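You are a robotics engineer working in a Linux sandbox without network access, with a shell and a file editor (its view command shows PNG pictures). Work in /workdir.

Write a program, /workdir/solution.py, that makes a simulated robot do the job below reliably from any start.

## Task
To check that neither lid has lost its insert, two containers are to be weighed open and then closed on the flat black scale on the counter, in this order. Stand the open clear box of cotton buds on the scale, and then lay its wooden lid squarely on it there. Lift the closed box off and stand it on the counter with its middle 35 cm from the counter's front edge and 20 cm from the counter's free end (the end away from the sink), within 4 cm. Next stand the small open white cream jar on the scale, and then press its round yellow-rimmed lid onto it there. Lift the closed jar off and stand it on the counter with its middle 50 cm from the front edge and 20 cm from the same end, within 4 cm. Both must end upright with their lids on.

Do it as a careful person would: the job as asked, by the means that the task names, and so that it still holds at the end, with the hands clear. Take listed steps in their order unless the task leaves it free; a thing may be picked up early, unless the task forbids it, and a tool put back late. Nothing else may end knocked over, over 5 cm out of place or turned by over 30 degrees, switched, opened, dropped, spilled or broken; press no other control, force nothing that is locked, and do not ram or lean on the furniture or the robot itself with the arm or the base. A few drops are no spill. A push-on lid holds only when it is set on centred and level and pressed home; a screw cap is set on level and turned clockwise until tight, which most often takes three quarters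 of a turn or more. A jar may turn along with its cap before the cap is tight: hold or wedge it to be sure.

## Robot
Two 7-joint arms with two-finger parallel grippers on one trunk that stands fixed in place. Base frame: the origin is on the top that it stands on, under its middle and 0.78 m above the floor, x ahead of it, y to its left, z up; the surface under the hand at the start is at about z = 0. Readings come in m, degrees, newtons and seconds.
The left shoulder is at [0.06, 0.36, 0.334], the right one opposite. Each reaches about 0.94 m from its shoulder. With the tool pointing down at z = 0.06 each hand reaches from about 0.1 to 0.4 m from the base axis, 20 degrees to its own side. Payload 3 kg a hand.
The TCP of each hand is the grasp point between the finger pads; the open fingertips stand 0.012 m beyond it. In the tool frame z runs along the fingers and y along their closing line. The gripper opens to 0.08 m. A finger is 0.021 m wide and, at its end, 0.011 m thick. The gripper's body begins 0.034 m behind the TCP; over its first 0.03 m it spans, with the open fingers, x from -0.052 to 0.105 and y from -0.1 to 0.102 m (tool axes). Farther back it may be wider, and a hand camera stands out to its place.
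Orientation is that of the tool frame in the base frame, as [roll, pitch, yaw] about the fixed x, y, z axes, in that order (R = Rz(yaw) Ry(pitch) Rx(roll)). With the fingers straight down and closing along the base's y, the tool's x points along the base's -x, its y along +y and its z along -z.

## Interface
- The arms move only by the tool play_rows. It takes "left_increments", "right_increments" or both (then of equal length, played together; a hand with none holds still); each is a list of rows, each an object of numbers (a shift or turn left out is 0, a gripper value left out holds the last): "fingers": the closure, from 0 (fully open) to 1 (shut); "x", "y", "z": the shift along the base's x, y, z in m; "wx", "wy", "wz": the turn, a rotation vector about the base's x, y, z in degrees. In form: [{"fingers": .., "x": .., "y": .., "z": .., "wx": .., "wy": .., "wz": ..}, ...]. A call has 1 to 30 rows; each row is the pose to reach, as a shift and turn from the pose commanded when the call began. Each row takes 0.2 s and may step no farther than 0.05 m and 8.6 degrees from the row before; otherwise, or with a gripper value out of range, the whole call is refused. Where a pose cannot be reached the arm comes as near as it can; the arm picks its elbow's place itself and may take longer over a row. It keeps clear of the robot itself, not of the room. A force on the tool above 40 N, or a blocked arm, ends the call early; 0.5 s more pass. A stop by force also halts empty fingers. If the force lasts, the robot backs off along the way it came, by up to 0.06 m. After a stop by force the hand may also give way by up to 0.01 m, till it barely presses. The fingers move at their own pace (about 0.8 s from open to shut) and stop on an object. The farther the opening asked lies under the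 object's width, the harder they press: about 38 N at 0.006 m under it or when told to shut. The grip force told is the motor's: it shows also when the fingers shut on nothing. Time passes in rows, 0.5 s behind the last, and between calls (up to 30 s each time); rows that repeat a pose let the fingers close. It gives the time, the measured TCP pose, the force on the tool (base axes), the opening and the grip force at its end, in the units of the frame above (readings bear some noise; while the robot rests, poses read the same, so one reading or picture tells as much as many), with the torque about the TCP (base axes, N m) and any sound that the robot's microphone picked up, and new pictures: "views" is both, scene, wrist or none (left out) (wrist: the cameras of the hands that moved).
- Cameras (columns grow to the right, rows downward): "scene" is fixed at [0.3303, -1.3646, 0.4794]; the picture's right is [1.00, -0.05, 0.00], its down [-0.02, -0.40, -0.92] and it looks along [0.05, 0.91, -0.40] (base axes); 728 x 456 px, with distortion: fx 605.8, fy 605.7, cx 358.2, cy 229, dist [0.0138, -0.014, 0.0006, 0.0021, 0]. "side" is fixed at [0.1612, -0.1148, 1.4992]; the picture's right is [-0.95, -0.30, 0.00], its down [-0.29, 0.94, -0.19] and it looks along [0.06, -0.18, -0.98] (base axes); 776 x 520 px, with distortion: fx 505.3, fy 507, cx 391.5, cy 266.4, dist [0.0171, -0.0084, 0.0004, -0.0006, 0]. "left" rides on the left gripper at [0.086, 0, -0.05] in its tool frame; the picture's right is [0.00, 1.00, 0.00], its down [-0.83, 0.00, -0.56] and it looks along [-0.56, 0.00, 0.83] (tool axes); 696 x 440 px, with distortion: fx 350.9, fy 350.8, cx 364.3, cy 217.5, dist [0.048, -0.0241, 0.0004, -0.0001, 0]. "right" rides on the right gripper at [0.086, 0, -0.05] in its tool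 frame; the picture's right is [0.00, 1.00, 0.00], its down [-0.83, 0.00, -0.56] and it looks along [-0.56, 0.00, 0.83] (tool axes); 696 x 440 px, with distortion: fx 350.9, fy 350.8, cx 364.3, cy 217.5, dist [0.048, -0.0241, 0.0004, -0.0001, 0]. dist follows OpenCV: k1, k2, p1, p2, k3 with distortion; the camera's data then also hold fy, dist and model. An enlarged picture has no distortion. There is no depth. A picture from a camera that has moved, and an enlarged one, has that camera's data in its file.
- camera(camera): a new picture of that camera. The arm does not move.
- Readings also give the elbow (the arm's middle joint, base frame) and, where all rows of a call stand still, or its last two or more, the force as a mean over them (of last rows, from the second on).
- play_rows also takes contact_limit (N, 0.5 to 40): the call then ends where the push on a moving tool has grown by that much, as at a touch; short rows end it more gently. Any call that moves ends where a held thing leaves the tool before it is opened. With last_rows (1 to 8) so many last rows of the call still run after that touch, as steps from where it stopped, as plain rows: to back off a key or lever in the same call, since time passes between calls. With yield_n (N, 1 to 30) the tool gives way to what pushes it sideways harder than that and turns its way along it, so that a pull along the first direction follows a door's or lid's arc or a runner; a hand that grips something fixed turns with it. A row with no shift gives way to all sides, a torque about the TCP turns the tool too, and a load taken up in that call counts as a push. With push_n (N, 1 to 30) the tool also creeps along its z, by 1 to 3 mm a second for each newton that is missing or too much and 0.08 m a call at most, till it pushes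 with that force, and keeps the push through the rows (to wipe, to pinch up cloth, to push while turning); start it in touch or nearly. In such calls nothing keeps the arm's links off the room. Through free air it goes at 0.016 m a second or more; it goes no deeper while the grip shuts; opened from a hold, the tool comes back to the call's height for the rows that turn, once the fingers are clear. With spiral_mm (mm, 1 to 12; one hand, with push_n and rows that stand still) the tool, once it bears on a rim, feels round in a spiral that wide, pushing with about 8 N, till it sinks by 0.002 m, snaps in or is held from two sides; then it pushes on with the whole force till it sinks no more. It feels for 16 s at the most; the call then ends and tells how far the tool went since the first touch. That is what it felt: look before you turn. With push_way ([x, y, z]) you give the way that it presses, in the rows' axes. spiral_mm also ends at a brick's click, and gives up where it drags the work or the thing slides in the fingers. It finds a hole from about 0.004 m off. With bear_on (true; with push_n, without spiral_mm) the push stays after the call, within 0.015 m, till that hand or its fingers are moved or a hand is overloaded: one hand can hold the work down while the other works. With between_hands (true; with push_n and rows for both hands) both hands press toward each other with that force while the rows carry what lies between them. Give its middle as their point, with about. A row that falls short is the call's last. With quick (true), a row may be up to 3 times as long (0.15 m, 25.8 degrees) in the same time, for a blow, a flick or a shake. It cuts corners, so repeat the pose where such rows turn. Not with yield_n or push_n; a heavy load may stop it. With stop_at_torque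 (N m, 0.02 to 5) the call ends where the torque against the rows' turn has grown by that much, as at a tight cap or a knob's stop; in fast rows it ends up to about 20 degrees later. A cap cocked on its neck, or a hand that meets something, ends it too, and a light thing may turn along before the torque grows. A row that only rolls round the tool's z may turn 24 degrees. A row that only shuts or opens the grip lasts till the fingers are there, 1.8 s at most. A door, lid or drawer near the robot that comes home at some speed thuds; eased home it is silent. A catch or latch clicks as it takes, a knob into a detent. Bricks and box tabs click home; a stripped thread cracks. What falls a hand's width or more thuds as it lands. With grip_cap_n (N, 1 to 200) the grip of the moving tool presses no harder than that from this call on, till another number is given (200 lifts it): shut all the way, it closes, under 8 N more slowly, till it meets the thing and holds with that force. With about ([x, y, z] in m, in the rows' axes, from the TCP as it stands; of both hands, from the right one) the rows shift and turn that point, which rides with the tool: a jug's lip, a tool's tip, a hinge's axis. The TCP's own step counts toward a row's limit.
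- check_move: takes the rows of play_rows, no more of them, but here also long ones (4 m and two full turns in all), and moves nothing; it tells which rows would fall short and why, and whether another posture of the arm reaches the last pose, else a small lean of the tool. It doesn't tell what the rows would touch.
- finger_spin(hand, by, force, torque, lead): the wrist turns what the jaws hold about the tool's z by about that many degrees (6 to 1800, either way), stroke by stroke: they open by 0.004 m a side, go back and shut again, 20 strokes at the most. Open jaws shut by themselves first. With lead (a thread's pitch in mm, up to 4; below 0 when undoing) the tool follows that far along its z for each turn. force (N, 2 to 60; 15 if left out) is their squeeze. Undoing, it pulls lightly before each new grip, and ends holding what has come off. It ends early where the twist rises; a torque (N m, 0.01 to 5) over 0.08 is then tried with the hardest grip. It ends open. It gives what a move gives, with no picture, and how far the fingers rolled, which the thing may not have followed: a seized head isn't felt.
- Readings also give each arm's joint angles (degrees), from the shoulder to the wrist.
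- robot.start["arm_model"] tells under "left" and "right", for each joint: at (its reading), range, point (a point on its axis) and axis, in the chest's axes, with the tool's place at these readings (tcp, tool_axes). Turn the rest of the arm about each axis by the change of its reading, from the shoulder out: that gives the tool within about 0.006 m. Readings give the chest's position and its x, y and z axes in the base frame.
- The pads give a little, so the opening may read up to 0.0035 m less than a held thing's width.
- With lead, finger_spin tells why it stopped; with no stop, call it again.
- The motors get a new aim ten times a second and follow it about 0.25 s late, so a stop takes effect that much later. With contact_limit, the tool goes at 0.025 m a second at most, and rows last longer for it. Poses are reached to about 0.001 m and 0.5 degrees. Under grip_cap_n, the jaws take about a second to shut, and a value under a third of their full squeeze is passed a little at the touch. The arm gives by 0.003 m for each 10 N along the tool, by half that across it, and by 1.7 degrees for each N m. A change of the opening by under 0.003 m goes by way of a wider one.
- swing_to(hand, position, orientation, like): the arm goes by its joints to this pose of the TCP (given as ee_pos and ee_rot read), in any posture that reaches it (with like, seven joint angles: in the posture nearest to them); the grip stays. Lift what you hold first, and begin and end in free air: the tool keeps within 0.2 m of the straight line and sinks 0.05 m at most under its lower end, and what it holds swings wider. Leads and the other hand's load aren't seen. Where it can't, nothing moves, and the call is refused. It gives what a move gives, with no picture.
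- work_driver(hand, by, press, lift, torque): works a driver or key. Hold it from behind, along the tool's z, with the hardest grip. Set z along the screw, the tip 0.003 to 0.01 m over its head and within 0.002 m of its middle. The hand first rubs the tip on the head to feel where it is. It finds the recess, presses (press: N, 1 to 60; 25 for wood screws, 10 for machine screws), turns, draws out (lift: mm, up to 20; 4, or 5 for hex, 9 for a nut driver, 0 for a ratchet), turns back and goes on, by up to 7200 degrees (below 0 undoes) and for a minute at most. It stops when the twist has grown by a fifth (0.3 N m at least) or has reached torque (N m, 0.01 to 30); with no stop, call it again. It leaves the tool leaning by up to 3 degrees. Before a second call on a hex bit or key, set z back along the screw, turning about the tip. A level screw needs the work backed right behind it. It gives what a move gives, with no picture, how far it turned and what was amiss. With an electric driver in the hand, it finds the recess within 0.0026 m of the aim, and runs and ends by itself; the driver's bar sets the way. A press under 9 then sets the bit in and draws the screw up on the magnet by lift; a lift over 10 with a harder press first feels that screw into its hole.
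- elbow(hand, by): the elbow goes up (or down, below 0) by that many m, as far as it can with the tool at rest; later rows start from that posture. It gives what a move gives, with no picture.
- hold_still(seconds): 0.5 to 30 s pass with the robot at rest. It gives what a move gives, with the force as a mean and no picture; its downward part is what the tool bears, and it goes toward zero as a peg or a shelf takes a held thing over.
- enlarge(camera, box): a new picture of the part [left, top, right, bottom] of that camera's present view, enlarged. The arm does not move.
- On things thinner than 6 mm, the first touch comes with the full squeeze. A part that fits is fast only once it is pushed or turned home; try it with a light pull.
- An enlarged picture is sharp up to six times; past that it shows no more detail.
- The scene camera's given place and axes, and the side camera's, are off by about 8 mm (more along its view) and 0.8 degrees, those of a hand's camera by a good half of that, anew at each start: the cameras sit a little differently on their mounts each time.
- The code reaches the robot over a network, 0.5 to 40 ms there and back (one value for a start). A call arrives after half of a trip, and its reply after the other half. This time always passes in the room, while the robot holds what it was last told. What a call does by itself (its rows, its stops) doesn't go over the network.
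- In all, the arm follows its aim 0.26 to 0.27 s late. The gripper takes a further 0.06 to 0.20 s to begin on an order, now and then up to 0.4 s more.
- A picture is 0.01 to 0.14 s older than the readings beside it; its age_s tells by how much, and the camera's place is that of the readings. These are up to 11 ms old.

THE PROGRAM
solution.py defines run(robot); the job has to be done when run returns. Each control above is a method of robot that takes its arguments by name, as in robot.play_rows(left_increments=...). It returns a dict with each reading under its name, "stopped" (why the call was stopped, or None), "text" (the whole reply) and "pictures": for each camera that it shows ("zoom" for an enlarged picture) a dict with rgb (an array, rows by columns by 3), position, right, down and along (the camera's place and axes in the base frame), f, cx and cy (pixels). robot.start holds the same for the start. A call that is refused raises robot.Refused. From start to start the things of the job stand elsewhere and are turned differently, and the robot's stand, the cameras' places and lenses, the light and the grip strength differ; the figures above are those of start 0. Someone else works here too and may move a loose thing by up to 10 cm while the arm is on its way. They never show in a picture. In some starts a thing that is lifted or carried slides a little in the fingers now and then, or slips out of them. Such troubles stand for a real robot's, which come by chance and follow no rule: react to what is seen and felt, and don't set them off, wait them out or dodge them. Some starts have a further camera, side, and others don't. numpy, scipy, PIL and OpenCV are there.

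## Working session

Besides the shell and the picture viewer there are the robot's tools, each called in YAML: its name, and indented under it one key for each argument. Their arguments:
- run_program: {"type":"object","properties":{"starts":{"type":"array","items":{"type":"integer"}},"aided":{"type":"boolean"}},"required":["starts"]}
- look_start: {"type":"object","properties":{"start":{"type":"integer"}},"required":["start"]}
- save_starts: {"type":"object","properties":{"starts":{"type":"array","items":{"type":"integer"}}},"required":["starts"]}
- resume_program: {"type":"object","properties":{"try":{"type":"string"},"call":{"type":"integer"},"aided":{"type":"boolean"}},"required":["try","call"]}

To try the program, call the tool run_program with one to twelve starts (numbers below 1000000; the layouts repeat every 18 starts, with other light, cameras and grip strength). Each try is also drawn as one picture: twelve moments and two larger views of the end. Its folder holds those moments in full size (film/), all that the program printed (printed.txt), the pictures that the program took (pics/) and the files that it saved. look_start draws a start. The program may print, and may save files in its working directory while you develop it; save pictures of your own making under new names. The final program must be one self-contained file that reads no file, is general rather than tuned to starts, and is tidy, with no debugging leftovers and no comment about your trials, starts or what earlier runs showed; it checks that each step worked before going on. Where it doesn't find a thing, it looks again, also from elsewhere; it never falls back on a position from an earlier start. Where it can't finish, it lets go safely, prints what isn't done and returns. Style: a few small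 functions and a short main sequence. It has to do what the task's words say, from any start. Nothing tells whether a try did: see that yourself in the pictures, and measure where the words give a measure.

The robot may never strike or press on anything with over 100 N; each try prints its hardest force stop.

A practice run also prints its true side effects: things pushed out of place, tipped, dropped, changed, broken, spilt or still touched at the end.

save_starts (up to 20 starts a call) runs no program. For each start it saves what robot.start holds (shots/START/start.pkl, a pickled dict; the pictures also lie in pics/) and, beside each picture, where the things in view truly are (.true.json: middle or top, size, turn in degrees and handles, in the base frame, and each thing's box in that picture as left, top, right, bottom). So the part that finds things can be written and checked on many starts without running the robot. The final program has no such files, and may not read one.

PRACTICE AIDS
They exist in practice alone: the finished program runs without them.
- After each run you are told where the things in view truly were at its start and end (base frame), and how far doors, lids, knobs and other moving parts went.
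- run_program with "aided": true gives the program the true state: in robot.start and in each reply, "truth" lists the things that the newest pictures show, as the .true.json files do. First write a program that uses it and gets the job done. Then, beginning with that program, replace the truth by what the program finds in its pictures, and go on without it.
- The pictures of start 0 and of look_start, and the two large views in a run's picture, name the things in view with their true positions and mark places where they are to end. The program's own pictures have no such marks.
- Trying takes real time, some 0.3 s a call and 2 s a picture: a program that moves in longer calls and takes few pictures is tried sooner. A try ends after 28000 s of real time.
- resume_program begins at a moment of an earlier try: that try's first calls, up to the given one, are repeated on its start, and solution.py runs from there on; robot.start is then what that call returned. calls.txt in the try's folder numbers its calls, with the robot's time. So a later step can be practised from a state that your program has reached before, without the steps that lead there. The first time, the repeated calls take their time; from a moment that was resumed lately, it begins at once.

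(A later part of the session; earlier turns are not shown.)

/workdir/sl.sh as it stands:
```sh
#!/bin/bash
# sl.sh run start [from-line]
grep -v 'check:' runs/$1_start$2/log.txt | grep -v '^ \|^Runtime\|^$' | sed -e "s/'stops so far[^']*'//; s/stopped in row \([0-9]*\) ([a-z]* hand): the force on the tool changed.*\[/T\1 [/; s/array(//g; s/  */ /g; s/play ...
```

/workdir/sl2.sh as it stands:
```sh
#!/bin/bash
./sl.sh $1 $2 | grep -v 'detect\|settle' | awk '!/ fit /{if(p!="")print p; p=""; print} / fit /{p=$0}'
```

run_program:
  starts: [219,170,171,160,166,167]

```text
start 219: the program ran to its end; ended at 572 s after 286 calls; force stops 0; side effects: none; picture: runs/039_start219/film.png
truly, at the start (base frame, m): cotton bud box middle [0.475, -0.49, 0.02], turned 0.0 degrees; bathroom scale pan top [0.27, -0.672, 0.024], turned 0.0 degrees; cotton bud box lid middle [0.631, -0.677, 0.006], turned 164.0 degrees; bathroom counter top [0.32, -0.315, 0.0], turned 0.0 degrees; body butter jar middle [0.111, -0.226, 0.025], turned -30.0 degrees; tilting mirror glass middle [0.6, -0.07, 0.19], turned to 0.0 degrees (shut 0.0, open 40.0); soap pump middle [0.414, -0.18, 0.165], slid to -0.0 (shut 0.0, open 0.016); soap pump collar middle [0.43, -0.18, 0.076], turned 0.0 degrees; cotton bud middle [0.475, -0.516, 0.006], turned 0.0 degrees; cotton bud middle [0.473, -0.504, 0.006], turned 0.0 degrees; cotton bud middle [0.477, -0.51, 0.006], turned 0.0 degrees; cotton bud middle [0.475, -0.499, 0.006], turned 0.0 degrees; cotton bud middle [0.473, -0.487, 0.006], turned 0.0 degrees; cotton bud middle [0.477, -0.493, 0.006], turned 0.0 degrees; cotton bud middle [0.475, -0.481, 0.006], turned 0.0 degrees; cotton bud middle [0.477, -0.476, 0.006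], turned 0.0 degrees
truly, at the end (base frame, m): cotton bud box middle [0.286, -0.95, 0.02], turned 30.0 degrees; bathroom scale pan top [0.27, -0.672, 0.024], turned 0.0 degrees; cotton bud box lid middle [0.287, -0.949, 0.042], turned -150.0 degrees; bathroom counter top [0.32, -0.315, 0.0], turned 0.0 degrees; body butter jar middle [0.436, -0.95, 0.025], turned -105.0 degrees; mirror light switch middle [0.56, 0.509, 0.427], turned to 7.0 degrees (shut -7.0, open 7.0); fan switch middle [0.61, 0.509, 0.427], turned to -7.0 degrees (shut -7.0, open 7.0); hair dryer plug middle [0.51, 0.508, 0.17], turned 0.0 degrees; soap pump middle [0.414, -0.18, 0.165], slid to -0.0 (shut 0.0, open 0.016); lid middle [0.61, -0.39, 0.202], turned -90.0 degrees; worn brush head middle [0.6, 0.27, 0.202], turned 0.0 degrees; soap pump collar middle [0.43, -0.18, 0.076], turned 0.0 degrees; toothbrush charger plug middle [0.63, 0.508, 0.17], turned 0.0 degrees
truly, parts that move: tilting mirror glass turns from 0 (shut) to 40 (open) degrees: 0 at the start, 0 to 0 on the way, 0 at the end; soap pump slides from 0 (shut) to 16 (open) mm: -0 at the start, -0 to -0 on the way, -0 at the end; hair dryer switch slides from 0 (shut) to 12 (open) mm: -0 at the start, -0 to -0 on the way, -0 at the end; mirror light switch turns from -7 (shut) to 7 (open) degrees: 7 at the start, 7 to 7 on the way, 7 at the end; fan switch turns from -7 (shut) to 7 (open) degrees: -7 at the start, -7 to -7 on the way, -7 at the end; conditioner bottle flip lid turns from 0 (shut) to 150 (open) degrees: -0 at the start, -0 to -0 on the way, -0 at the end; left upper drawer slides from 0 (shut) to 410 (open) mm: 0 at the start, 0 to 0 on the way, 0 at the end; right upper drawer slides from 0 (shut)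 to 410 (open) mm: 0 at the start, 0 to 0 on the way, 0 at the end
Looking again: the box or its lid is not found.
Both containers were weighed open and closed, and stand shut at their places.

start 170: the program ran to its end; ended at 715 s after 378 calls; force stops 0; side effects: none; picture: runs/039_start170/film.png
truly, at the start (base frame, m): cotton bud box middle [0.475, 0.11, 0.02], turned 0.0 degrees; bathroom scale pan top [0.27, -0.072, 0.024], turned 0.0 degrees; cotton bud box lid middle [0.617, -0.025, 0.006], turned 47.0 degrees; bathroom counter top [0.32, 0.285, 0.0], turned 0.0 degrees; body butter jar middle [0.074, 0.224, 0.025], turned 120.0 degrees; conditioner bottle flip lid middle [0.61, -0.26, 0.2], turned to -0.0 degrees (shut 0.0, open 150.0); lid middle [0.61, 0.21, 0.202], turned -90.0 degrees; conditioner bottle middle [0.61, -0.26, 0.097], turned -90.0 degrees; mouthwash bottle middle [0.61, 0.21, 0.107], turned -90.0 degrees; succulent middle [0.635, -0.46, 0.053], turned -90.0 degrees; cotton bud middle [0.477, 0.09, 0.006], turned 0.0 degrees; cotton bud middle [0.475, 0.084, 0.006], turned 0.0 degrees; cotton bud middle [0.477, 0.107, 0.006], turned 0.0 degrees; cotton bud middle [0.475, 0.101, 0.006], turned 0.0 degrees; cotton bud middle [0.473, 0.095, 0.006], turned 0.0 degrees; cotton bud middle [0.475, 0.119, 0.006], turned 0.0 degrees
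truly, at the end (base frame, m): cotton bud box middle [0.288, -0.353, 0.02], turned -60.0 degrees; bathroom scale pan top [0.27, -0.072, 0.024], turned 0.0 degrees; cotton bud box lid middle [0.29, -0.352, 0.042], turned 120.0 degrees; bathroom counter top [0.32, 0.285, 0.0], turned 0.0 degrees; body butter jar middle [0.438, -0.352, 0.025], turned 120.0 degrees; soap pump middle [0.414, 0.42, 0.165], slid to -0.0 (shut 0.0, open 0.016); soap pump collar middle [0.43, 0.42, 0.076], turned 0.0 degrees; conditioner bottle flip lid middle [0.61, -0.26, 0.2], turned to -0.0 degrees (shut 0.0, open 150.0); tilting mirror glass middle [0.6, 0.53, 0.19], turned to 0.0 degrees (shut 0.0, open 40.0); lid middle [0.61, 0.21, 0.202], turned -90.0 degrees; soap dispenser middle [0.43, 0.42, 0.068], turned 0.0 degrees; lid middle [0.438, -0.352, 0.048], turned 0.0 degrees
truly, parts that move: conditioner bottle flip lid turns from 0 (shut) to 150 (open) degrees: -0 at the start, -0 to -0 on the way, -0 at the end; soap pump slides from 0 (shut) to 16 (open) mm: -0 at the start, -0 to -0 on the way, -0 at the end; tilting mirror glass turns from 0 (shut) to 40 (open) degrees: 0 at the start, 0 to 0 on the way, 0 at the end; right upper drawer slides from 0 (shut) to 410 (open) mm: 0 at the start, 0 to 0 on the way, 0 at the end; left upper drawer slides from 0 (shut) to 410 (open) mm: 0 at the start, 0 to 0 on the way, 0 at the end
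Looking again: the box or its lid is not found.
Looking again: the left hand did not arrive: out of reach.
Both containers were weighed open and closed, and stand shut at their places.

start 171: the program ran to its end; ended at 774 s after 385 calls; force stops 0; side effects: none; picture: runs/039_start171/film.png
truly, at the start (base frame, m): cotton bud box middle [0.475, 0.11, 0.02], turned 0.0 degrees; bathroom scale pan top [0.27, -0.072, 0.024], turned 0.0 degrees; cotton bud box lid middle [0.618, 0.021, 0.006], turned 46.0 degrees; bathroom counter top [0.32, 0.285, 0.0], turned 0.0 degrees; body butter jar middle [0.105, 0.222, 0.025], turned 25.0 degrees; conditioner bottle flip lid middle [0.61, -0.26, 0.2], turned to -0.0 degrees (shut 0.0, open 150.0); lid middle [0.61, 0.21, 0.202], turned -90.0 degrees; conditioner bottle middle [0.61, -0.26, 0.097], turned -90.0 degrees; mouthwash bottle middle [0.61, 0.21, 0.107], turned -90.0 degrees; lid middle [0.51, -0.16, 0.005], turned 0.0 degrees; toothpaste tube middle [0.63, 0.35, 0.083], turned -90.0 degrees; succulent middle [0.635, -0.46, 0.053], turned -90.0 degrees; tumbler middle [0.5, 0.3, 0.046], turned -90.0 degrees; soap pump middle [0.414, 0.42, 0.165], slid to -0.0 (shut 0.0, open 0.016); cotton bud middle [0.475, 0.136, 0.006], turned 0.0 degrees; cotton bud middle [0.477, 0.124, 0.006], turned 0.0 degrees
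truly, at the end (base frame, m): cotton bud box middle [0.291, -0.35, 0.02], turned 120.0 degrees; bathroom scale pan top [0.27, -0.072, 0.024], turned 0.0 degrees; cotton bud box lid middle [0.29, -0.351, 0.042], turned -60.0 degrees; bathroom counter top [0.32, 0.285, 0.0], turned 0.0 degrees; body butter jar middle [0.44, -0.35, 0.025], turned 55.0 degrees; soap pump middle [0.414, 0.42, 0.165], slid to -0.0 (shut 0.0, open 0.016); soap pump collar middle [0.43, 0.42, 0.076], turned 0.0 degrees; conditioner bottle flip lid middle [0.61, -0.26, 0.2], turned to -0.0 degrees (shut 0.0, open 150.0); tilting mirror glass middle [0.6, 0.53, 0.19], turned to 0.0 degrees (shut 0.0, open 40.0); lid middle [0.61, 0.21, 0.202], turned -90.0 degrees; soap dispenser middle [0.43, 0.42, 0.068], turned 0.0 degrees; lid middle [0.44, -0.35, 0.048], turned 0.0 degrees
truly, parts that move: conditioner bottle flip lid turns from 0 (shut) to 150 (open) degrees: -0 at the start, -0 to -0 on the way, -0 at the end; soap pump slides from 0 (shut) to 16 (open) mm: -0 at the start, -0 to -0 on the way, -0 at the end; tilting mirror glass turns from 0 (shut) to 40 (open) degrees: 0 at the start, 0 to 0 on the way, 0 at the end
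Looking again: the box or its lid is not found.
Looking again: the right hand lost what it held.
Both containers were weighed open and closed, and stand shut at their places.

start 160: the program ran to its end; ended at 1334 s after 648 calls; force stops 2, the hardest at 40 N; side effects: none; picture: runs/039_start160/film.png
truly, at the start (base frame, m): cotton bud box middle [0.489, 0.22, 0.02], turned -110.0 degrees; bathroom scale pan top [0.27, 0.028, 0.024], turned 0.0 degrees; cotton bud box lid middle [0.643, 0.035, 0.006], turned -65.0 degrees; bathroom counter top [0.32, 0.385, 0.0], turned 0.0 degrees; body butter jar middle [0.167, 0.222, 0.025], turned -130.0 degrees; lid middle [0.61, 0.31, 0.202], turned -90.0 degrees; conditioner bottle flip lid middle [0.61, -0.16, 0.2], turned to -0.0 degrees (shut 0.0, open 150.0); mouthwash bottle middle [0.61, 0.31, 0.107], turned -90.0 degrees; conditioner bottle middle [0.61, -0.16, 0.097], turned -90.0 degrees; toothpaste tube middle [0.63, 0.45, 0.083], turned -90.0 degrees; lid middle [0.51, -0.06, 0.005], turned 0.0 degrees; tumbler middle [0.5, 0.4, 0.046], turned -90.0 degrees; cotton bud middle [0.514, 0.211, 0.006], turned -110.0 degrees; cotton bud middle [0.509, 0.215, 0.006], turned -110.0 degrees; cotton bud middle [0.502, 0.214, 0.006], turned -110.0 degrees; cotton bud middle [0.497, 0.217, 0.006], turned -109.0 degrees
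truly, at the end (base frame, m): cotton bud box middle [0.291, 0.013, 0.044], turned -14.0 degrees; bathroom scale pan top [0.27, 0.028, 0.024], turned 0.0 degrees; cotton bud box lid middle [0.3, 0.003, 0.07], turned 167.0 degrees; bathroom counter top [0.32, 0.385, 0.0], turned 0.0 degrees; body butter jar middle [0.167, 0.222, 0.025], turned -130.0 degrees; cotton bud middle [0.285, -0.013, 0.03], turned -14.0 degrees; cotton bud middle [0.288, -0.008, 0.03], turned -14.0 degrees; cotton bud middle [0.286, -0.001, 0.03], turned -14.0 degrees; cotton bud middle [0.289, 0.004, 0.03], turned -15.0 degrees; cotton bud middle [0.292, 0.01, 0.03], turned -15.0 degrees; cotton bud middle [0.29, 0.016, 0.03], turned -14.0 degrees; cotton bud middle [0.293, 0.022, 0.03], turned -13.0 degrees; cotton bud middle [0.296, 0.027, 0.03], turned -14.0 degrees; cotton bud middle [0.294, 0.033, 0.03], turned -14.0 degrees; cotton bud middle [0.298, 0.039, 0.03], turned -14.0 degrees; bathroom scale middle [0.27, 0.01, 0.012], turned 0.0 degrees
truly, parts that move: conditioner bottle flip lid turns from 0 (shut) to 150 (open) degrees: -0 at the start, -0 to -0 on the way, -0 at the end; soap pump slides from 0 (shut) to 16 (open) mm: -0 at the start, -0 to -0 on the way, -0 at the end; tilting mirror glass turns from 0 (shut) to 40 (open) degrees: 0 at the start, 0 to 0 on the way, 0 at the end
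Looking again: the box or its lid is not found.
Looking again: the right hand lost what it held.
Looking again: the box or its lid is not found.
Looking again: the right hand lost what it held.
Looking again: the box or its lid is not found.
Looking again: the box or its lid is not found.
Looking again: the box or its lid is not found.
CRASH ')
                         ^^^^^^^^^^^^^^^^^^^^^^^^^^^^^^^^^^^^^^^
RuntimeError: too many troubles

start 166: the program ran to its end; ended at 585 s after 309 calls; force stops 0; side effects: none; picture: runs/039_start166/film.png
truly, at the start (base frame, m): cotton bud box middle [0.409, 0.175, 0.02], turned -100.0 degrees; bathroom scale pan top [0.27, -0.022, 0.024], turned 0.0 degrees; cotton bud box lid middle [0.598, -0.003, 0.006], turned -2.0 degrees; bathroom counter top [0.32, 0.335, 0.0], turned 0.0 degrees; body butter jar middle [0.198, 0.163, 0.025], turned -2.0 degrees; lid middle [0.61, 0.26, 0.202], turned -90.0 degrees; conditioner bottle flip lid middle [0.61, -0.21, 0.2], turned to -0.0 degrees (shut 0.0, open 150.0); mouthwash bottle middle [0.61, 0.26, 0.107], turned -90.0 degrees; conditioner bottle middle [0.61, -0.21, 0.097], turned -90.0 degrees; toothpaste tube middle [0.63, 0.4, 0.083], turned -90.0 degrees; tumbler middle [0.5, 0.35, 0.046], turned -90.0 degrees; soap pump middle [0.414, 0.47, 0.165], slid to -0.0 (shut 0.0, open 0.016); soap pump collar middle [0.43, 0.47, 0.076], turned 0.0 degrees; cotton bud middle [0.435, 0.17, 0.006], turned -100.0 degrees; cotton bud middle [0.429, 0.173, 0.006], turned -101.0 degrees; cotton bud middle [0.423, 0.171, 0.006], turned -100.0 degrees
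truly, at the end (base frame, m): cotton bud box middle [0.288, -0.298, 0.02], turned -75.0 degrees; bathroom scale pan top [0.27, -0.022, 0.024], turned 0.0 degrees; cotton bud box lid middle [0.288, -0.298, 0.042], turned -75.0 degrees; bathroom counter top [0.32, 0.335, 0.0], turned 0.0 degrees; body butter jar middle [0.439, -0.299, 0.025], turned -2.0 degrees; soap pump middle [0.414, 0.47, 0.165], slid to -0.0 (shut 0.0, open 0.016); soap pump collar middle [0.43, 0.47, 0.076], turned 0.0 degrees; lid middle [0.61, 0.26, 0.202], turned -90.0 degrees; conditioner bottle flip lid middle [0.61, -0.21, 0.2], turned to -0.0 degrees (shut 0.0, open 150.0); soap dispenser middle [0.43, 0.47, 0.068], turned 0.0 degrees
truly, parts that move: conditioner bottle flip lid turns from 0 (shut) to 150 (open) degrees: -0 at the start, -0 to -0 on the way, -0 at the end; soap pump slides from 0 (shut) to 16 (open) mm: -0 at the start, -0 to -0 on the way, -0 at the end; tilting mirror glass turns from 0 (shut) to 40 (open) degrees: 0 at the start, 0 to 0 on the way, 0 at the end
Looking again: the box or its lid is not found.
Both containers were weighed open and closed, and stand shut at their places.

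start 167: the program ran to its end; ended at 586 s after 302 calls; force stops 0; side effects: none; picture: runs/039_start167/film.png
truly, at the start (base frame, m): cotton bud box middle [0.475, 0.16, 0.02], turned 0.0 degrees; bathroom scale pan top [0.27, -0.022, 0.024], turned 0.0 degrees; cotton bud box lid middle [0.537, 0.054, 0.006], turned -177.0 degrees; bathroom counter top [0.32, 0.335, 0.0], turned 0.0 degrees; body butter jar middle [0.265, 0.18, 0.025], turned -133.0 degrees; conditioner bottle flip lid middle [0.61, -0.21, 0.2], turned to -0.0 degrees (shut 0.0, open 150.0); lid middle [0.61, 0.26, 0.202], turned -90.0 degrees; conditioner bottle middle [0.61, -0.21, 0.097], turned -90.0 degrees; mouthwash bottle middle [0.61, 0.26, 0.107], turned -90.0 degrees; succulent middle [0.635, -0.41, 0.053], turned -90.0 degrees; cotton bud middle [0.475, 0.186, 0.006], turned 0.0 degrees; cotton bud middle [0.477, 0.174, 0.006], turned 0.0 degrees; cotton bud middle [0.473, 0.18, 0.006], turned 0.0 degrees; cotton bud middle [0.475, 0.169, 0.006], turned 0.0 degrees; cotton bud middle [0.477, 0.157, 0.006], turned 0.0 degrees; cotton bud middle [0.473, 0.163, 0.006], turned 0.0 degrees
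truly, at the end (base frame, m): cotton bud box middle [0.282, -0.302, 0.02], turned -15.0 degrees; bathroom scale pan top [0.27, -0.022, 0.024], turned 0.0 degrees; cotton bud box lid middle [0.281, -0.302, 0.042], turned 164.0 degrees; bathroom counter top [0.32, 0.335, 0.0], turned 0.0 degrees; body butter jar middle [0.431, -0.302, 0.025], turned -132.0 degrees; soap pump middle [0.414, 0.47, 0.165], slid to -0.0 (shut 0.0, open 0.016); soap pump collar middle [0.43, 0.47, 0.076], turned 0.0 degrees; lid middle [0.61, 0.26, 0.202], turned -90.0 degrees; conditioner bottle flip lid middle [0.61, -0.21, 0.2], turned to -0.0 degrees (shut 0.0, open 150.0); tilting mirror glass middle [0.6, 0.58, 0.19], turned to 0.0 degrees (shut 0.0, open 40.0); soap dispenser middle [0.43, 0.47, 0.068], turned 0.0 degrees
truly, parts that move: conditioner bottle flip lid turns from 0 (shut) to 150 (open) degrees: -0 at the start, -0 to -0 on the way, -0 at the end; soap pump slides from 0 (shut) to 16 (open) mm: -0 at the start, -0 to -0 on the way, -0 at the end; tilting mirror glass turns from 0 (shut) to 40 (open) degrees: 0 at the start, 0 to 0 on the way, 0 at the end
Looking again: the box or its lid is not found.
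Both containers were weighed open and closed, and stand shut at their places.
```

```bash
cd /workdir && cp main.py solution.py && W=175 ./sl2.sh 039 160 | tail -150
```

```text
[185|392s] plan 32 right 0 [ 0.2853 0.011 0.0757 -15.2 0. ] via [0. 0.] lift 0.020 [0. 0.] end [ 0.438 -0.246 0.016 0. 0. ]
[186|397s] fit 53 wooden lid [ 0.2852 0.011 0.0597 -15.1 ] share 1.00 
[192|406s] pr right [0.2854, 0.0103, 0.0744] F [0.3, -0.6, -0.1] gap 0.08 
[197|411s] grip right 1 0.0709 43.7 [ 0.2851 0.0102 0.0762 -14.899 0.3 ]
[198|414s] pr right [0.4066, -0.1466, 0.0959] F [0.2, -0.6, -0.2] gap 0.0 stopped in row 12 (right hand): the held thing left the tool; the comm 
[198|414s] TROUBLE the right hand lost what it held
[225|461s] survey [-0.065 -0.446] wall 0.695 {'sca': [0.275, 0.012, 0.0, 0.0], 'woo': [0.369, -0.082, 0.024, -6.0], 'box': [0.286, 0.016, 0.024, -18.0], 'yel': [0.511, -0.058,
[225|461s] put_lid_on box
[227|461s] plan 36 left 0 [ 0.369 -0.082 0.04 -6. 0. ] via [0. 0.] lift 0.020 [0.1 0. ] end [ 0.286 0.016 0.0857 -18. 0. ]
[229|495s] fit 59 wooden lid [ 0.3678 -0.0862 0.024 -9. ] share 1.00 
[236|505s] pr left [0.369, -0.0859, 0.0403] F [-0.3, 0.2, 0.4] gap 0.0797 
[238|507s] grip left 1 0.0707 44.2 [ 0.3677 -0.0862 0.0404 -9.099 0.2 ]
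[239|510s] fit 61 wooden lid [ 0.2852 0.0131 0.0827 -17.2997] share 0.38 
[245|517s] pr left [0.2824, 0.0103, 0.0801] F [0.0, 1.1, -0.1] gap 0.0707 
[247|521s] pr left [0.2866, 0.0091, 0.0764] F [-0.1, 0.1, 3.3] gap 0.0707 
[248|522s] pr left [0.2864, 0.0088, 0.0764] F [-0.1, 0.6, 1.7] gap 0.0707 T2 
[250|525s] fit 64 wooden lid [ 0.2864 0.0077 0.0597 -13.8 ] share 1.00 
[253|531s] move wooden lid
[255|531s] plan 40 right 0.0405 [ 0.3257 -0.002 0.0425 -13.8 -50. ] via [0. 0.] lift 0.020 [0. 0.] end [ 0.2955 -0.2851 0.0185 -75. -50. ]
[256|537s] fit 66 wooden lid [ 0.2872 0.0089 0.0598 -14.6 ] share 0.94 
[256|537s] TILTED wooden lid
[259|544s] move wooden lid
[261|544s] plan 43 right 0 [ 0.2872 0.0089 0.0758 165.4 0. ] via [0. 0.] lift 0.020 [0. 0.] end [ 0.435 -0.246 0.016 15. 0. ]
[263|552s] fit 69 wooden lid [ 0.2859 0.0088 0.0597 -14.4 ] share 0.94 
[267|562s] move wooden lid
[269|562s] plan 46 right 0 [ 0.2859 0.0088 0.0757 165.6 0. ] via [0. 0.] lift 0.020 [0. 0.] end [ 0.435 -0.246 0.016 15. 0. ]
[271|571s] fit 72 wooden lid [ 0.2859 0.0091 0.0597 -14.3 ] share 0.96 
[276|579s] pr right [0.2865, 0.0095, 0.0752] F [-0.1, -0.7, 0.8] gap 0.0796 
[281|584s] grip right 1 0.0707 44.3 [ 0.2859 0.0091 0.0753 165.899 0.6 ]
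[283|595s] pr right [0.4344, -0.2457, 0.0232] F [-0.5, 0.2, 0.7] gap 0.0509 stopped in row 18 (right hand): the force on the tool passed its limit 
[284|596s] pr right [0.4346, -0.2463, 0.0228] F [-0.2, -0.1, 1.7] gap 0.0 stopped in row 2 (right hand): the force on the tool passed its limit 
[286|599s] fit 75 wooden lid [ 0.4319 -0.2289 0. 14.4 ] share 1.00 
[289|606s] TROUBLE the box or its lid is not found
[309|642s] survey [-0.064 -0.446] wall 0.7 {'sca': [0.276, 0.012, 0.0, 0.0], 'woo': [0.432, -0.226, 0.0, 12.0], 'box': [0.289, 0.013, 0.024, -18.0], 'yel': [0.51, -0.058, 0.0,
[309|642s] put_lid_on box
[311|642s] plan 50 right 0 [ 0.432 -0.226 0.016 12. 0. ] via [0. 0.] lift 0.042 [0. 0.] end [ 0.2885 0.013 0.0857 -18. 0. ]
[313|676s] fit 81 wooden lid [ 0.4312 -0.2287 0. 14.3 ] share 0.99 
[317|684s] pr right [0.4327, -0.2275, 0.0158] F [-0.2, 0.6, 0.4] gap 0.0799 
[320|687s] grip right 1 0.0707 43.6 [ 0.4316 -0.2283 0.0166 14.4993 -0.4 ]
[321|689s] pr right [0.416, -0.1691, 0.0578] F [0.5, -0.1, 0.3] gap 0.0 stopped in row 7 (right hand): the held thing left the tool; the comma 
[321|689s] TROUBLE the right hand lost what it held
[348|737s] survey [-0.063 -0.446] wall 0.695 {'sca': [0.277, 0.012, 0.0, 0.0], 'woo': [0.431, -0.224, 0.0, 12.0], 'box': [0.288, 0.013, 0.024, -18.0], 'yel': [0.511, -0.058, 0
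[348|737s] put_lid_on box
[350|737s] plan 54 right 0 [ 0.431 -0.224 0.016 12. 0. ] via [0. 0.] lift 0.042 [0. 0.] end [ 0.288 0.013 0.0857 -18. 0. ]
[352|770s] fit 87 wooden lid [ 0.4318 -0.2274 0. 13.4 ] share 1.00 
[359|780s] pr right [0.4322, -0.2278, 0.0167] F [-0.5, -0.5, 1.0] gap 0.0798 
[364|785s] grip right 1 0.0708 43.7 [ 0.4321 -0.2269 0.0155 13.4 -0. ]
[365|789s] fit 89 wooden lid [ 0.2866 0.0125 0.0846 -18. ] share 0.70 
[368|792s] pr right [0.2861, 0.0111, 0.0792] F [-0.5, -0.5, 0.1] gap 0.0708 
[370|797s] pr right [0.2889, 0.0095, 0.0755] F [0.0, -0.4, 4.0] gap 0.0708 
[371|798s] pr right [0.2889, 0.0097, 0.0756] F [0.6, 0.5, 0.0] gap 0.0708 T3 
[373|801s] fit 92 wooden lid [ 0.289 0.0083 0.0597 -14.3 ] share 1.00 
[376|807s] move wooden lid
[378|807s] plan 58 right 0.0405 [ 0.3282 -0.0017 0.0425 -14.3 -50. ] via [0. 0.] lift 0.020 [0. 0.] end [ 0.2975 -0.2851 0.0185 -75. -50. ]
[379|813s] fit 94 wooden lid [ 0.2894 0.0087 0.0598 -14.4 ] share 0.93 
[379|813s] TILTED wooden lid
[382|820s] move wooden lid
[384|820s] plan 61 right 0 [ 0.2894 0.0087 0.0758 -14.4 0. ] via [0. 0.] lift 0.020 [0. 0.] end [ 0.437 -0.246 0.016 0. 0. ]
[385|825s] fit 97 wooden lid [ 0.2894 0.0085 0.0597 -14.2 ] share 1.00 
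[388|831s] move wooden lid
[390|831s] plan 64 right 0 [ 0.2894 0.0085 0.0757 -14.2 0. ] via [0. 0.] lift 0.020 [0. 0.] end [ 0.437 -0.246 0.016 0. 0. ]
[391|836s] fit 100 wooden lid [ 0.2893 0.0086 0.0597 -14.3 ] share 1.00 
[398|846s] pr right [0.2903, 0.0081, 0.076] F [0.9, -0.3, -0.6] gap 0.0799 
[403|850s] grip right 1 0.0705 43.9 [ 0.2901 0.0093 0.0758 -14.2007 0.2 ]
[405|860s] pr right [0.4354, -0.2458, 0.0162] F [0.5, -0.5, 0.3] gap 0.0705 T21 
[406|861s] pr right [0.436, -0.2464, 0.0157] F [-0.6, 0.7, 1.5] gap 0.0705 T3 
[408|864s] fit 103 wooden lid [ 0.4349 -0.2463 0. 0.2 ] share 1.00 
[411|870s] TROUBLE the box or its lid is not found
[433|910s] survey [-0.065 -0.446] wall 0.695 {'sca': [0.275, 0.012, 0.0, 0.0], 'woo': [0.435, -0.244, 0.0, 0.0], 'box': [0.291, 0.015, 0.024, -18.0], 'yel': [0.511, -0.058, 0.
[433|910s] put_lid_on box
[435|910s] plan 68 right 0 [ 0.435 -0.244 0.016 0. 0. ] via [0. 0.] lift 0.042 [0. 0.] end [ 0.2905 0.0145 0.0857 -18. 0. ]
[437|938s] fit 109 wooden lid [ 0.4347 -0.2463 0. 0.4 ] share 0.99 
[444|948s] pr right [0.4355, -0.2463, 0.0166] F [-0.3, -0.7, -0.4] gap 0.0798 
[449|953s] grip right 1 0.0704 44.1 [ 0.4346 -0.2468 0.0165 0.2002 -0.1 ]
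[450|957s] fit 111 wooden lid [ 0.2895 0.0136 0.0839 -17.5995] share 0.51 
[454|962s] pr right [0.2867, 0.0095, 0.0802] F [0.6, -0.5, -0.1] gap 0.0704 
[456|966s] pr right [0.291, 0.0098, 0.0765] F [0.6, -0.6, 5.3] gap 0.0704 
[457|967s] pr right [0.2907, 0.0096, 0.0766] F [1.5, -0.1, -0.5] gap 0.0704 T3 
[459|970s] fit 114 wooden lid [ 0.2902 0.01 0.0597 -14.3 ] share 1.00 
[462|976s] move wooden lid
[464|976s] plan 72 right 0.0405 [ 0.3294 -0. 0.0425 -14.3 -50. ] via [0. 0.] lift 0.020 [0. 0.] end [ 0.2955 -0.2851 0.0185 -75. -50. ]
[465|982s] fit 116 wooden lid [ 0.2904 0.0101 0.0598 -14.4 ] share 0.93 
[465|982s] TILTED wooden lid
[468|988s] move wooden lid
[470|988s] plan 75 right 0 [ 0.2904 0.0101 0.0758 -14.4 0. ] via [0. 0.] lift 0.020 [0. 0.] end [ 0.435 -0.246 0.016 0. 0. ]
[471|993s] fit 119 wooden lid [ 0.2901 0.0101 0.0597 -14.3 ] share 1.00 
[474|999s] move wooden lid
[476|999s] plan 78 right 0 [ 0.2901 0.0101 0.0757 -14.3 0. ] via [0. 0.] lift 0.020 [0. 0.] end [ 0.435 -0.246 0.016 0. 0. ]
[477|1004s] fit 122 wooden lid [ 0.2902 0.0099 0.0597 -14.3 ] share 1.00 
[481|1012s] pr right [0.2899, 0.0109, 0.0753] F [0.6, 0.1, -0.8] gap 0.0799 
[484|1015s] grip right 1 0.0706 43.7 [ 0.2903 0.01 0.0755 -14.1007 0.2 ]
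[486|1025s] pr right [0.4365, -0.2455, 0.0156] F [-0.4, -0.3, 0.1] gap 0.0706 T21 
[487|1026s] pr right [0.4362, -0.2453, 0.0155] F [-0.4, -0.4, 0.2] gap 0.0706 T3 
[489|1028s] fit 125 wooden lid [ 0.4364 -0.245 0. 0. ] share 1.00 
[492|1035s] TROUBLE the box or its lid is not found
[512|1070s] survey [-0.064 -0.446] wall 0.695 {'sca': [0.276, 0.012, 0.0, 0.0], 'woo': [0.436, -0.242, 0.0, 0.0], 'box': [0.29, 0.015, 0.024, -18.0], 'yel': [0.51, -0.058, 0.0
[512|1070s] put_lid_on box
[514|1070s] plan 82 right 0 [ 0.436 -0.242 0.016 0. 0. ] via [0. 0.] lift 0.042 [0. 0.] end [ 0.29 0.0145 0.0857 -18. 0. ]
[516|1094s] fit 131 wooden lid [ 0.4363 -0.2451 0. 0. ] share 1.00 
[519|1101s] pr right [0.4377, -0.2451, 0.0164] F [-0.3, 0.1, 0.6] gap 0.0802 
[524|1106s] grip right 1 0.0707 44.4 [ 0.436 -0.2449 0.0154 0.0007 -0.4 ]
[525|1110s] fit 133 wooden lid [ 0.2918 0.0144 0.0833 -17.9991] share 0.65 
[531|1116s] pr right [0.2867, 0.0115, 0.0791] F [0.4, -0.6, -0.4] gap 0.0707 
[533|1121s] pr right [0.2908, 0.0111, 0.0757] F [0.2, -0.5, 4.0] gap 0.0707 
[534|1122s] pr right [0.2907, 0.0111, 0.0759] F [0.1, 0.1, 0.7] gap 0.0707 T2 
[536|1124s] fit 136 wooden lid [ 0.2895 0.0095 0.0597 -13.8 ] share 1.00 
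[539|1131s] move wooden lid
[541|1131s] plan 86 right 0.0405 [ 0.3288 -0.0002 0.0425 -13.8 -50. ] via [0. 0.] lift 0.020 [0. 0.] end [ 0.2965 -0.2851 0.0185 -75. -50. ]
[542|1136s] fit 138 wooden lid [ 0.2902 0.0094 0.0597 -14. ] share 0.91 
[542|1136s] TILTED wooden lid
[545|1142s] move wooden lid
[547|1142s] plan 89 right 0 [ 0.2902 0.0094 0.0757 -14. 0. ] via [0. 0.] lift 0.020 [0. 0.] end [ 0.436 -0.246 0.016 -15. 0. ]
[548|1147s] fit 141 wooden lid [ 0.2897 0.0097 0.0597 -14. ] share 1.00 
[551|1153s] move wooden lid
[553|1153s] plan 92 right 0 [ 0.2897 0.0097 0.0757 -14. 0. ] via [0. 0.] lift 0.020 [0. 0.] end [ 0.436 -0.246 0.016 -15. 0. ]
[554|1158s] fit 144 wooden lid [ 0.2896 0.0095 0.0597 -13.8 ] share 1.00 
[560|1167s] pr right [0.2903, 0.0094, 0.0748] F [0.1, 0.1, -0.2] gap 0.0802 
[564|1171s] grip right 1 0.0708 43.9 [ 0.2896 0.0099 0.0752 -14.1 -0.2 ]
[566|1181s] pr right [0.4368, -0.2455, 0.0156] F [-0.4, 1.1, 0.6] gap 0.0708 T20 
[567|1182s] pr right [0.4367, -0.2456, 0.0156] F [0.4, -1.2, 1.3] gap 0.0708 T2 
[569|1184s] fit 147 wooden lid [ 0.4368 -0.2455 0. -15.1 ] share 1.00 
[572|1190s] TROUBLE the box or its lid is not found
[594|1231s] survey [-0.063 -0.446] wall 0.695 {'sca': [0.277, 0.012, 0.0, 0.0], 'woo': [0.437, -0.242, 0.0, -18.0], 'box': [0.291, 0.015, 0.024, -18.0], 'yel': [0.511, -0.058,
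[594|1231s] put_lid_on box
[596|1231s] plan 96 left 0 [ 0.437 -0.242 0.016 -18. 0. ] via [0. 0.] lift 0.042 [0. 0.] end [ 0.291 0.0145 0.0857 -18. 0. ]
[598|1255s] fit 153 wooden lid [ 0.4362 -0.2461 0. -14.5 ] share 1.00 
[602|1263s] pr left [0.435, -0.2453, 0.0171] F [0.5, 0.2, 0.0] gap 0.0803 
[607|1268s] grip left 1 0.0705 43.3 [ 0.4365 -0.2464 0.0152 -14.5 -0.1 ]
[608|1271s] fit 155 wooden lid [ 0.2908 0.0134 0.0871 -18.2005] share 0.49 
[614|1277s] pr left [0.287, 0.0078, 0.0782] F [0.6, 0.1, -0.9] gap 0.0705 
[616|1282s] pr left [0.2923, 0.0073, 0.0755] F [0.0, 0.3, 4.6] gap 0.0705 
[617|1283s] pr left [0.2912, 0.0078, 0.0757] F [-0.2, 0.4, 1.1] gap 0.0705 T2 
[618|1284s] pr left [0.2911, 0.0081, 0.0758] F [0.1, 0.2, 0.0] gap 0.0705 T2 
[620|1286s] fit 158 wooden lid [ 0.2915 0.0114 0.0597 -13.2 ] share 1.00 
[623|1292s] move wooden lid
[625|1292s] plan 100 right 0.0405 [ 0.3309 0.0022 0.0425 -13.2 -50. ] via [0. 0.] lift 0.020 [0. 0.] end [ 0.2975 -0.2851 0.0185 -75. -50. ]
[626|1298s] fit 160 wooden lid [ 0.2928 0.0123 0.0597 -14. ] share 0.91 
[626|1298s] TILTED wooden lid
[629|1304s] move wooden lid
[631|1304s] plan 103 right 0 [ 0.2928 0.0123 0.0757 -14. 0. ] via [0. 0.] lift 0.020 [0. 0.] end [ 0.437 -0.246 0.016 0. 0. ]
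[632|1309s] fit 163 wooden lid [ 0.2921 0.0123 0.0597 -13.8 ] share 1.00 
[635|1315s] move wooden lid
[637|1315s] plan 106 right 0 [ 0.2921 0.0123 0.0757 -13.8 0. ] via [0. 0.] lift 0.020 [0. 0.] end [ 0.437 -0.246 0.016 0. 0. ]
[638|1320s] fit 166 wooden lid [ 0.2922 0.0121 0.0597 -13.8 ] share 1.00 
[645|1329s] pr right [0.2924, 0.013, 0.0759] F [0.3, -0.7, -0.2] gap 0.0798 
[647|1332s] grip right 1 0.0708 43.6 [ 0.2923 0.0122 0.0759 -13.9 0.2 ]
[648|1334s] pr right [0.3576, -0.0602, 0.0952] F [0.1, -0.6, 0.2] gap 0.0001 stopped in row 8 (right hand): the held thing left the tool; the comma 
[648|1334s] TROUBLE the right hand lost what it held
[648|1334s] CRASH Traceback (most recent call last):
[648|1334s] end
```

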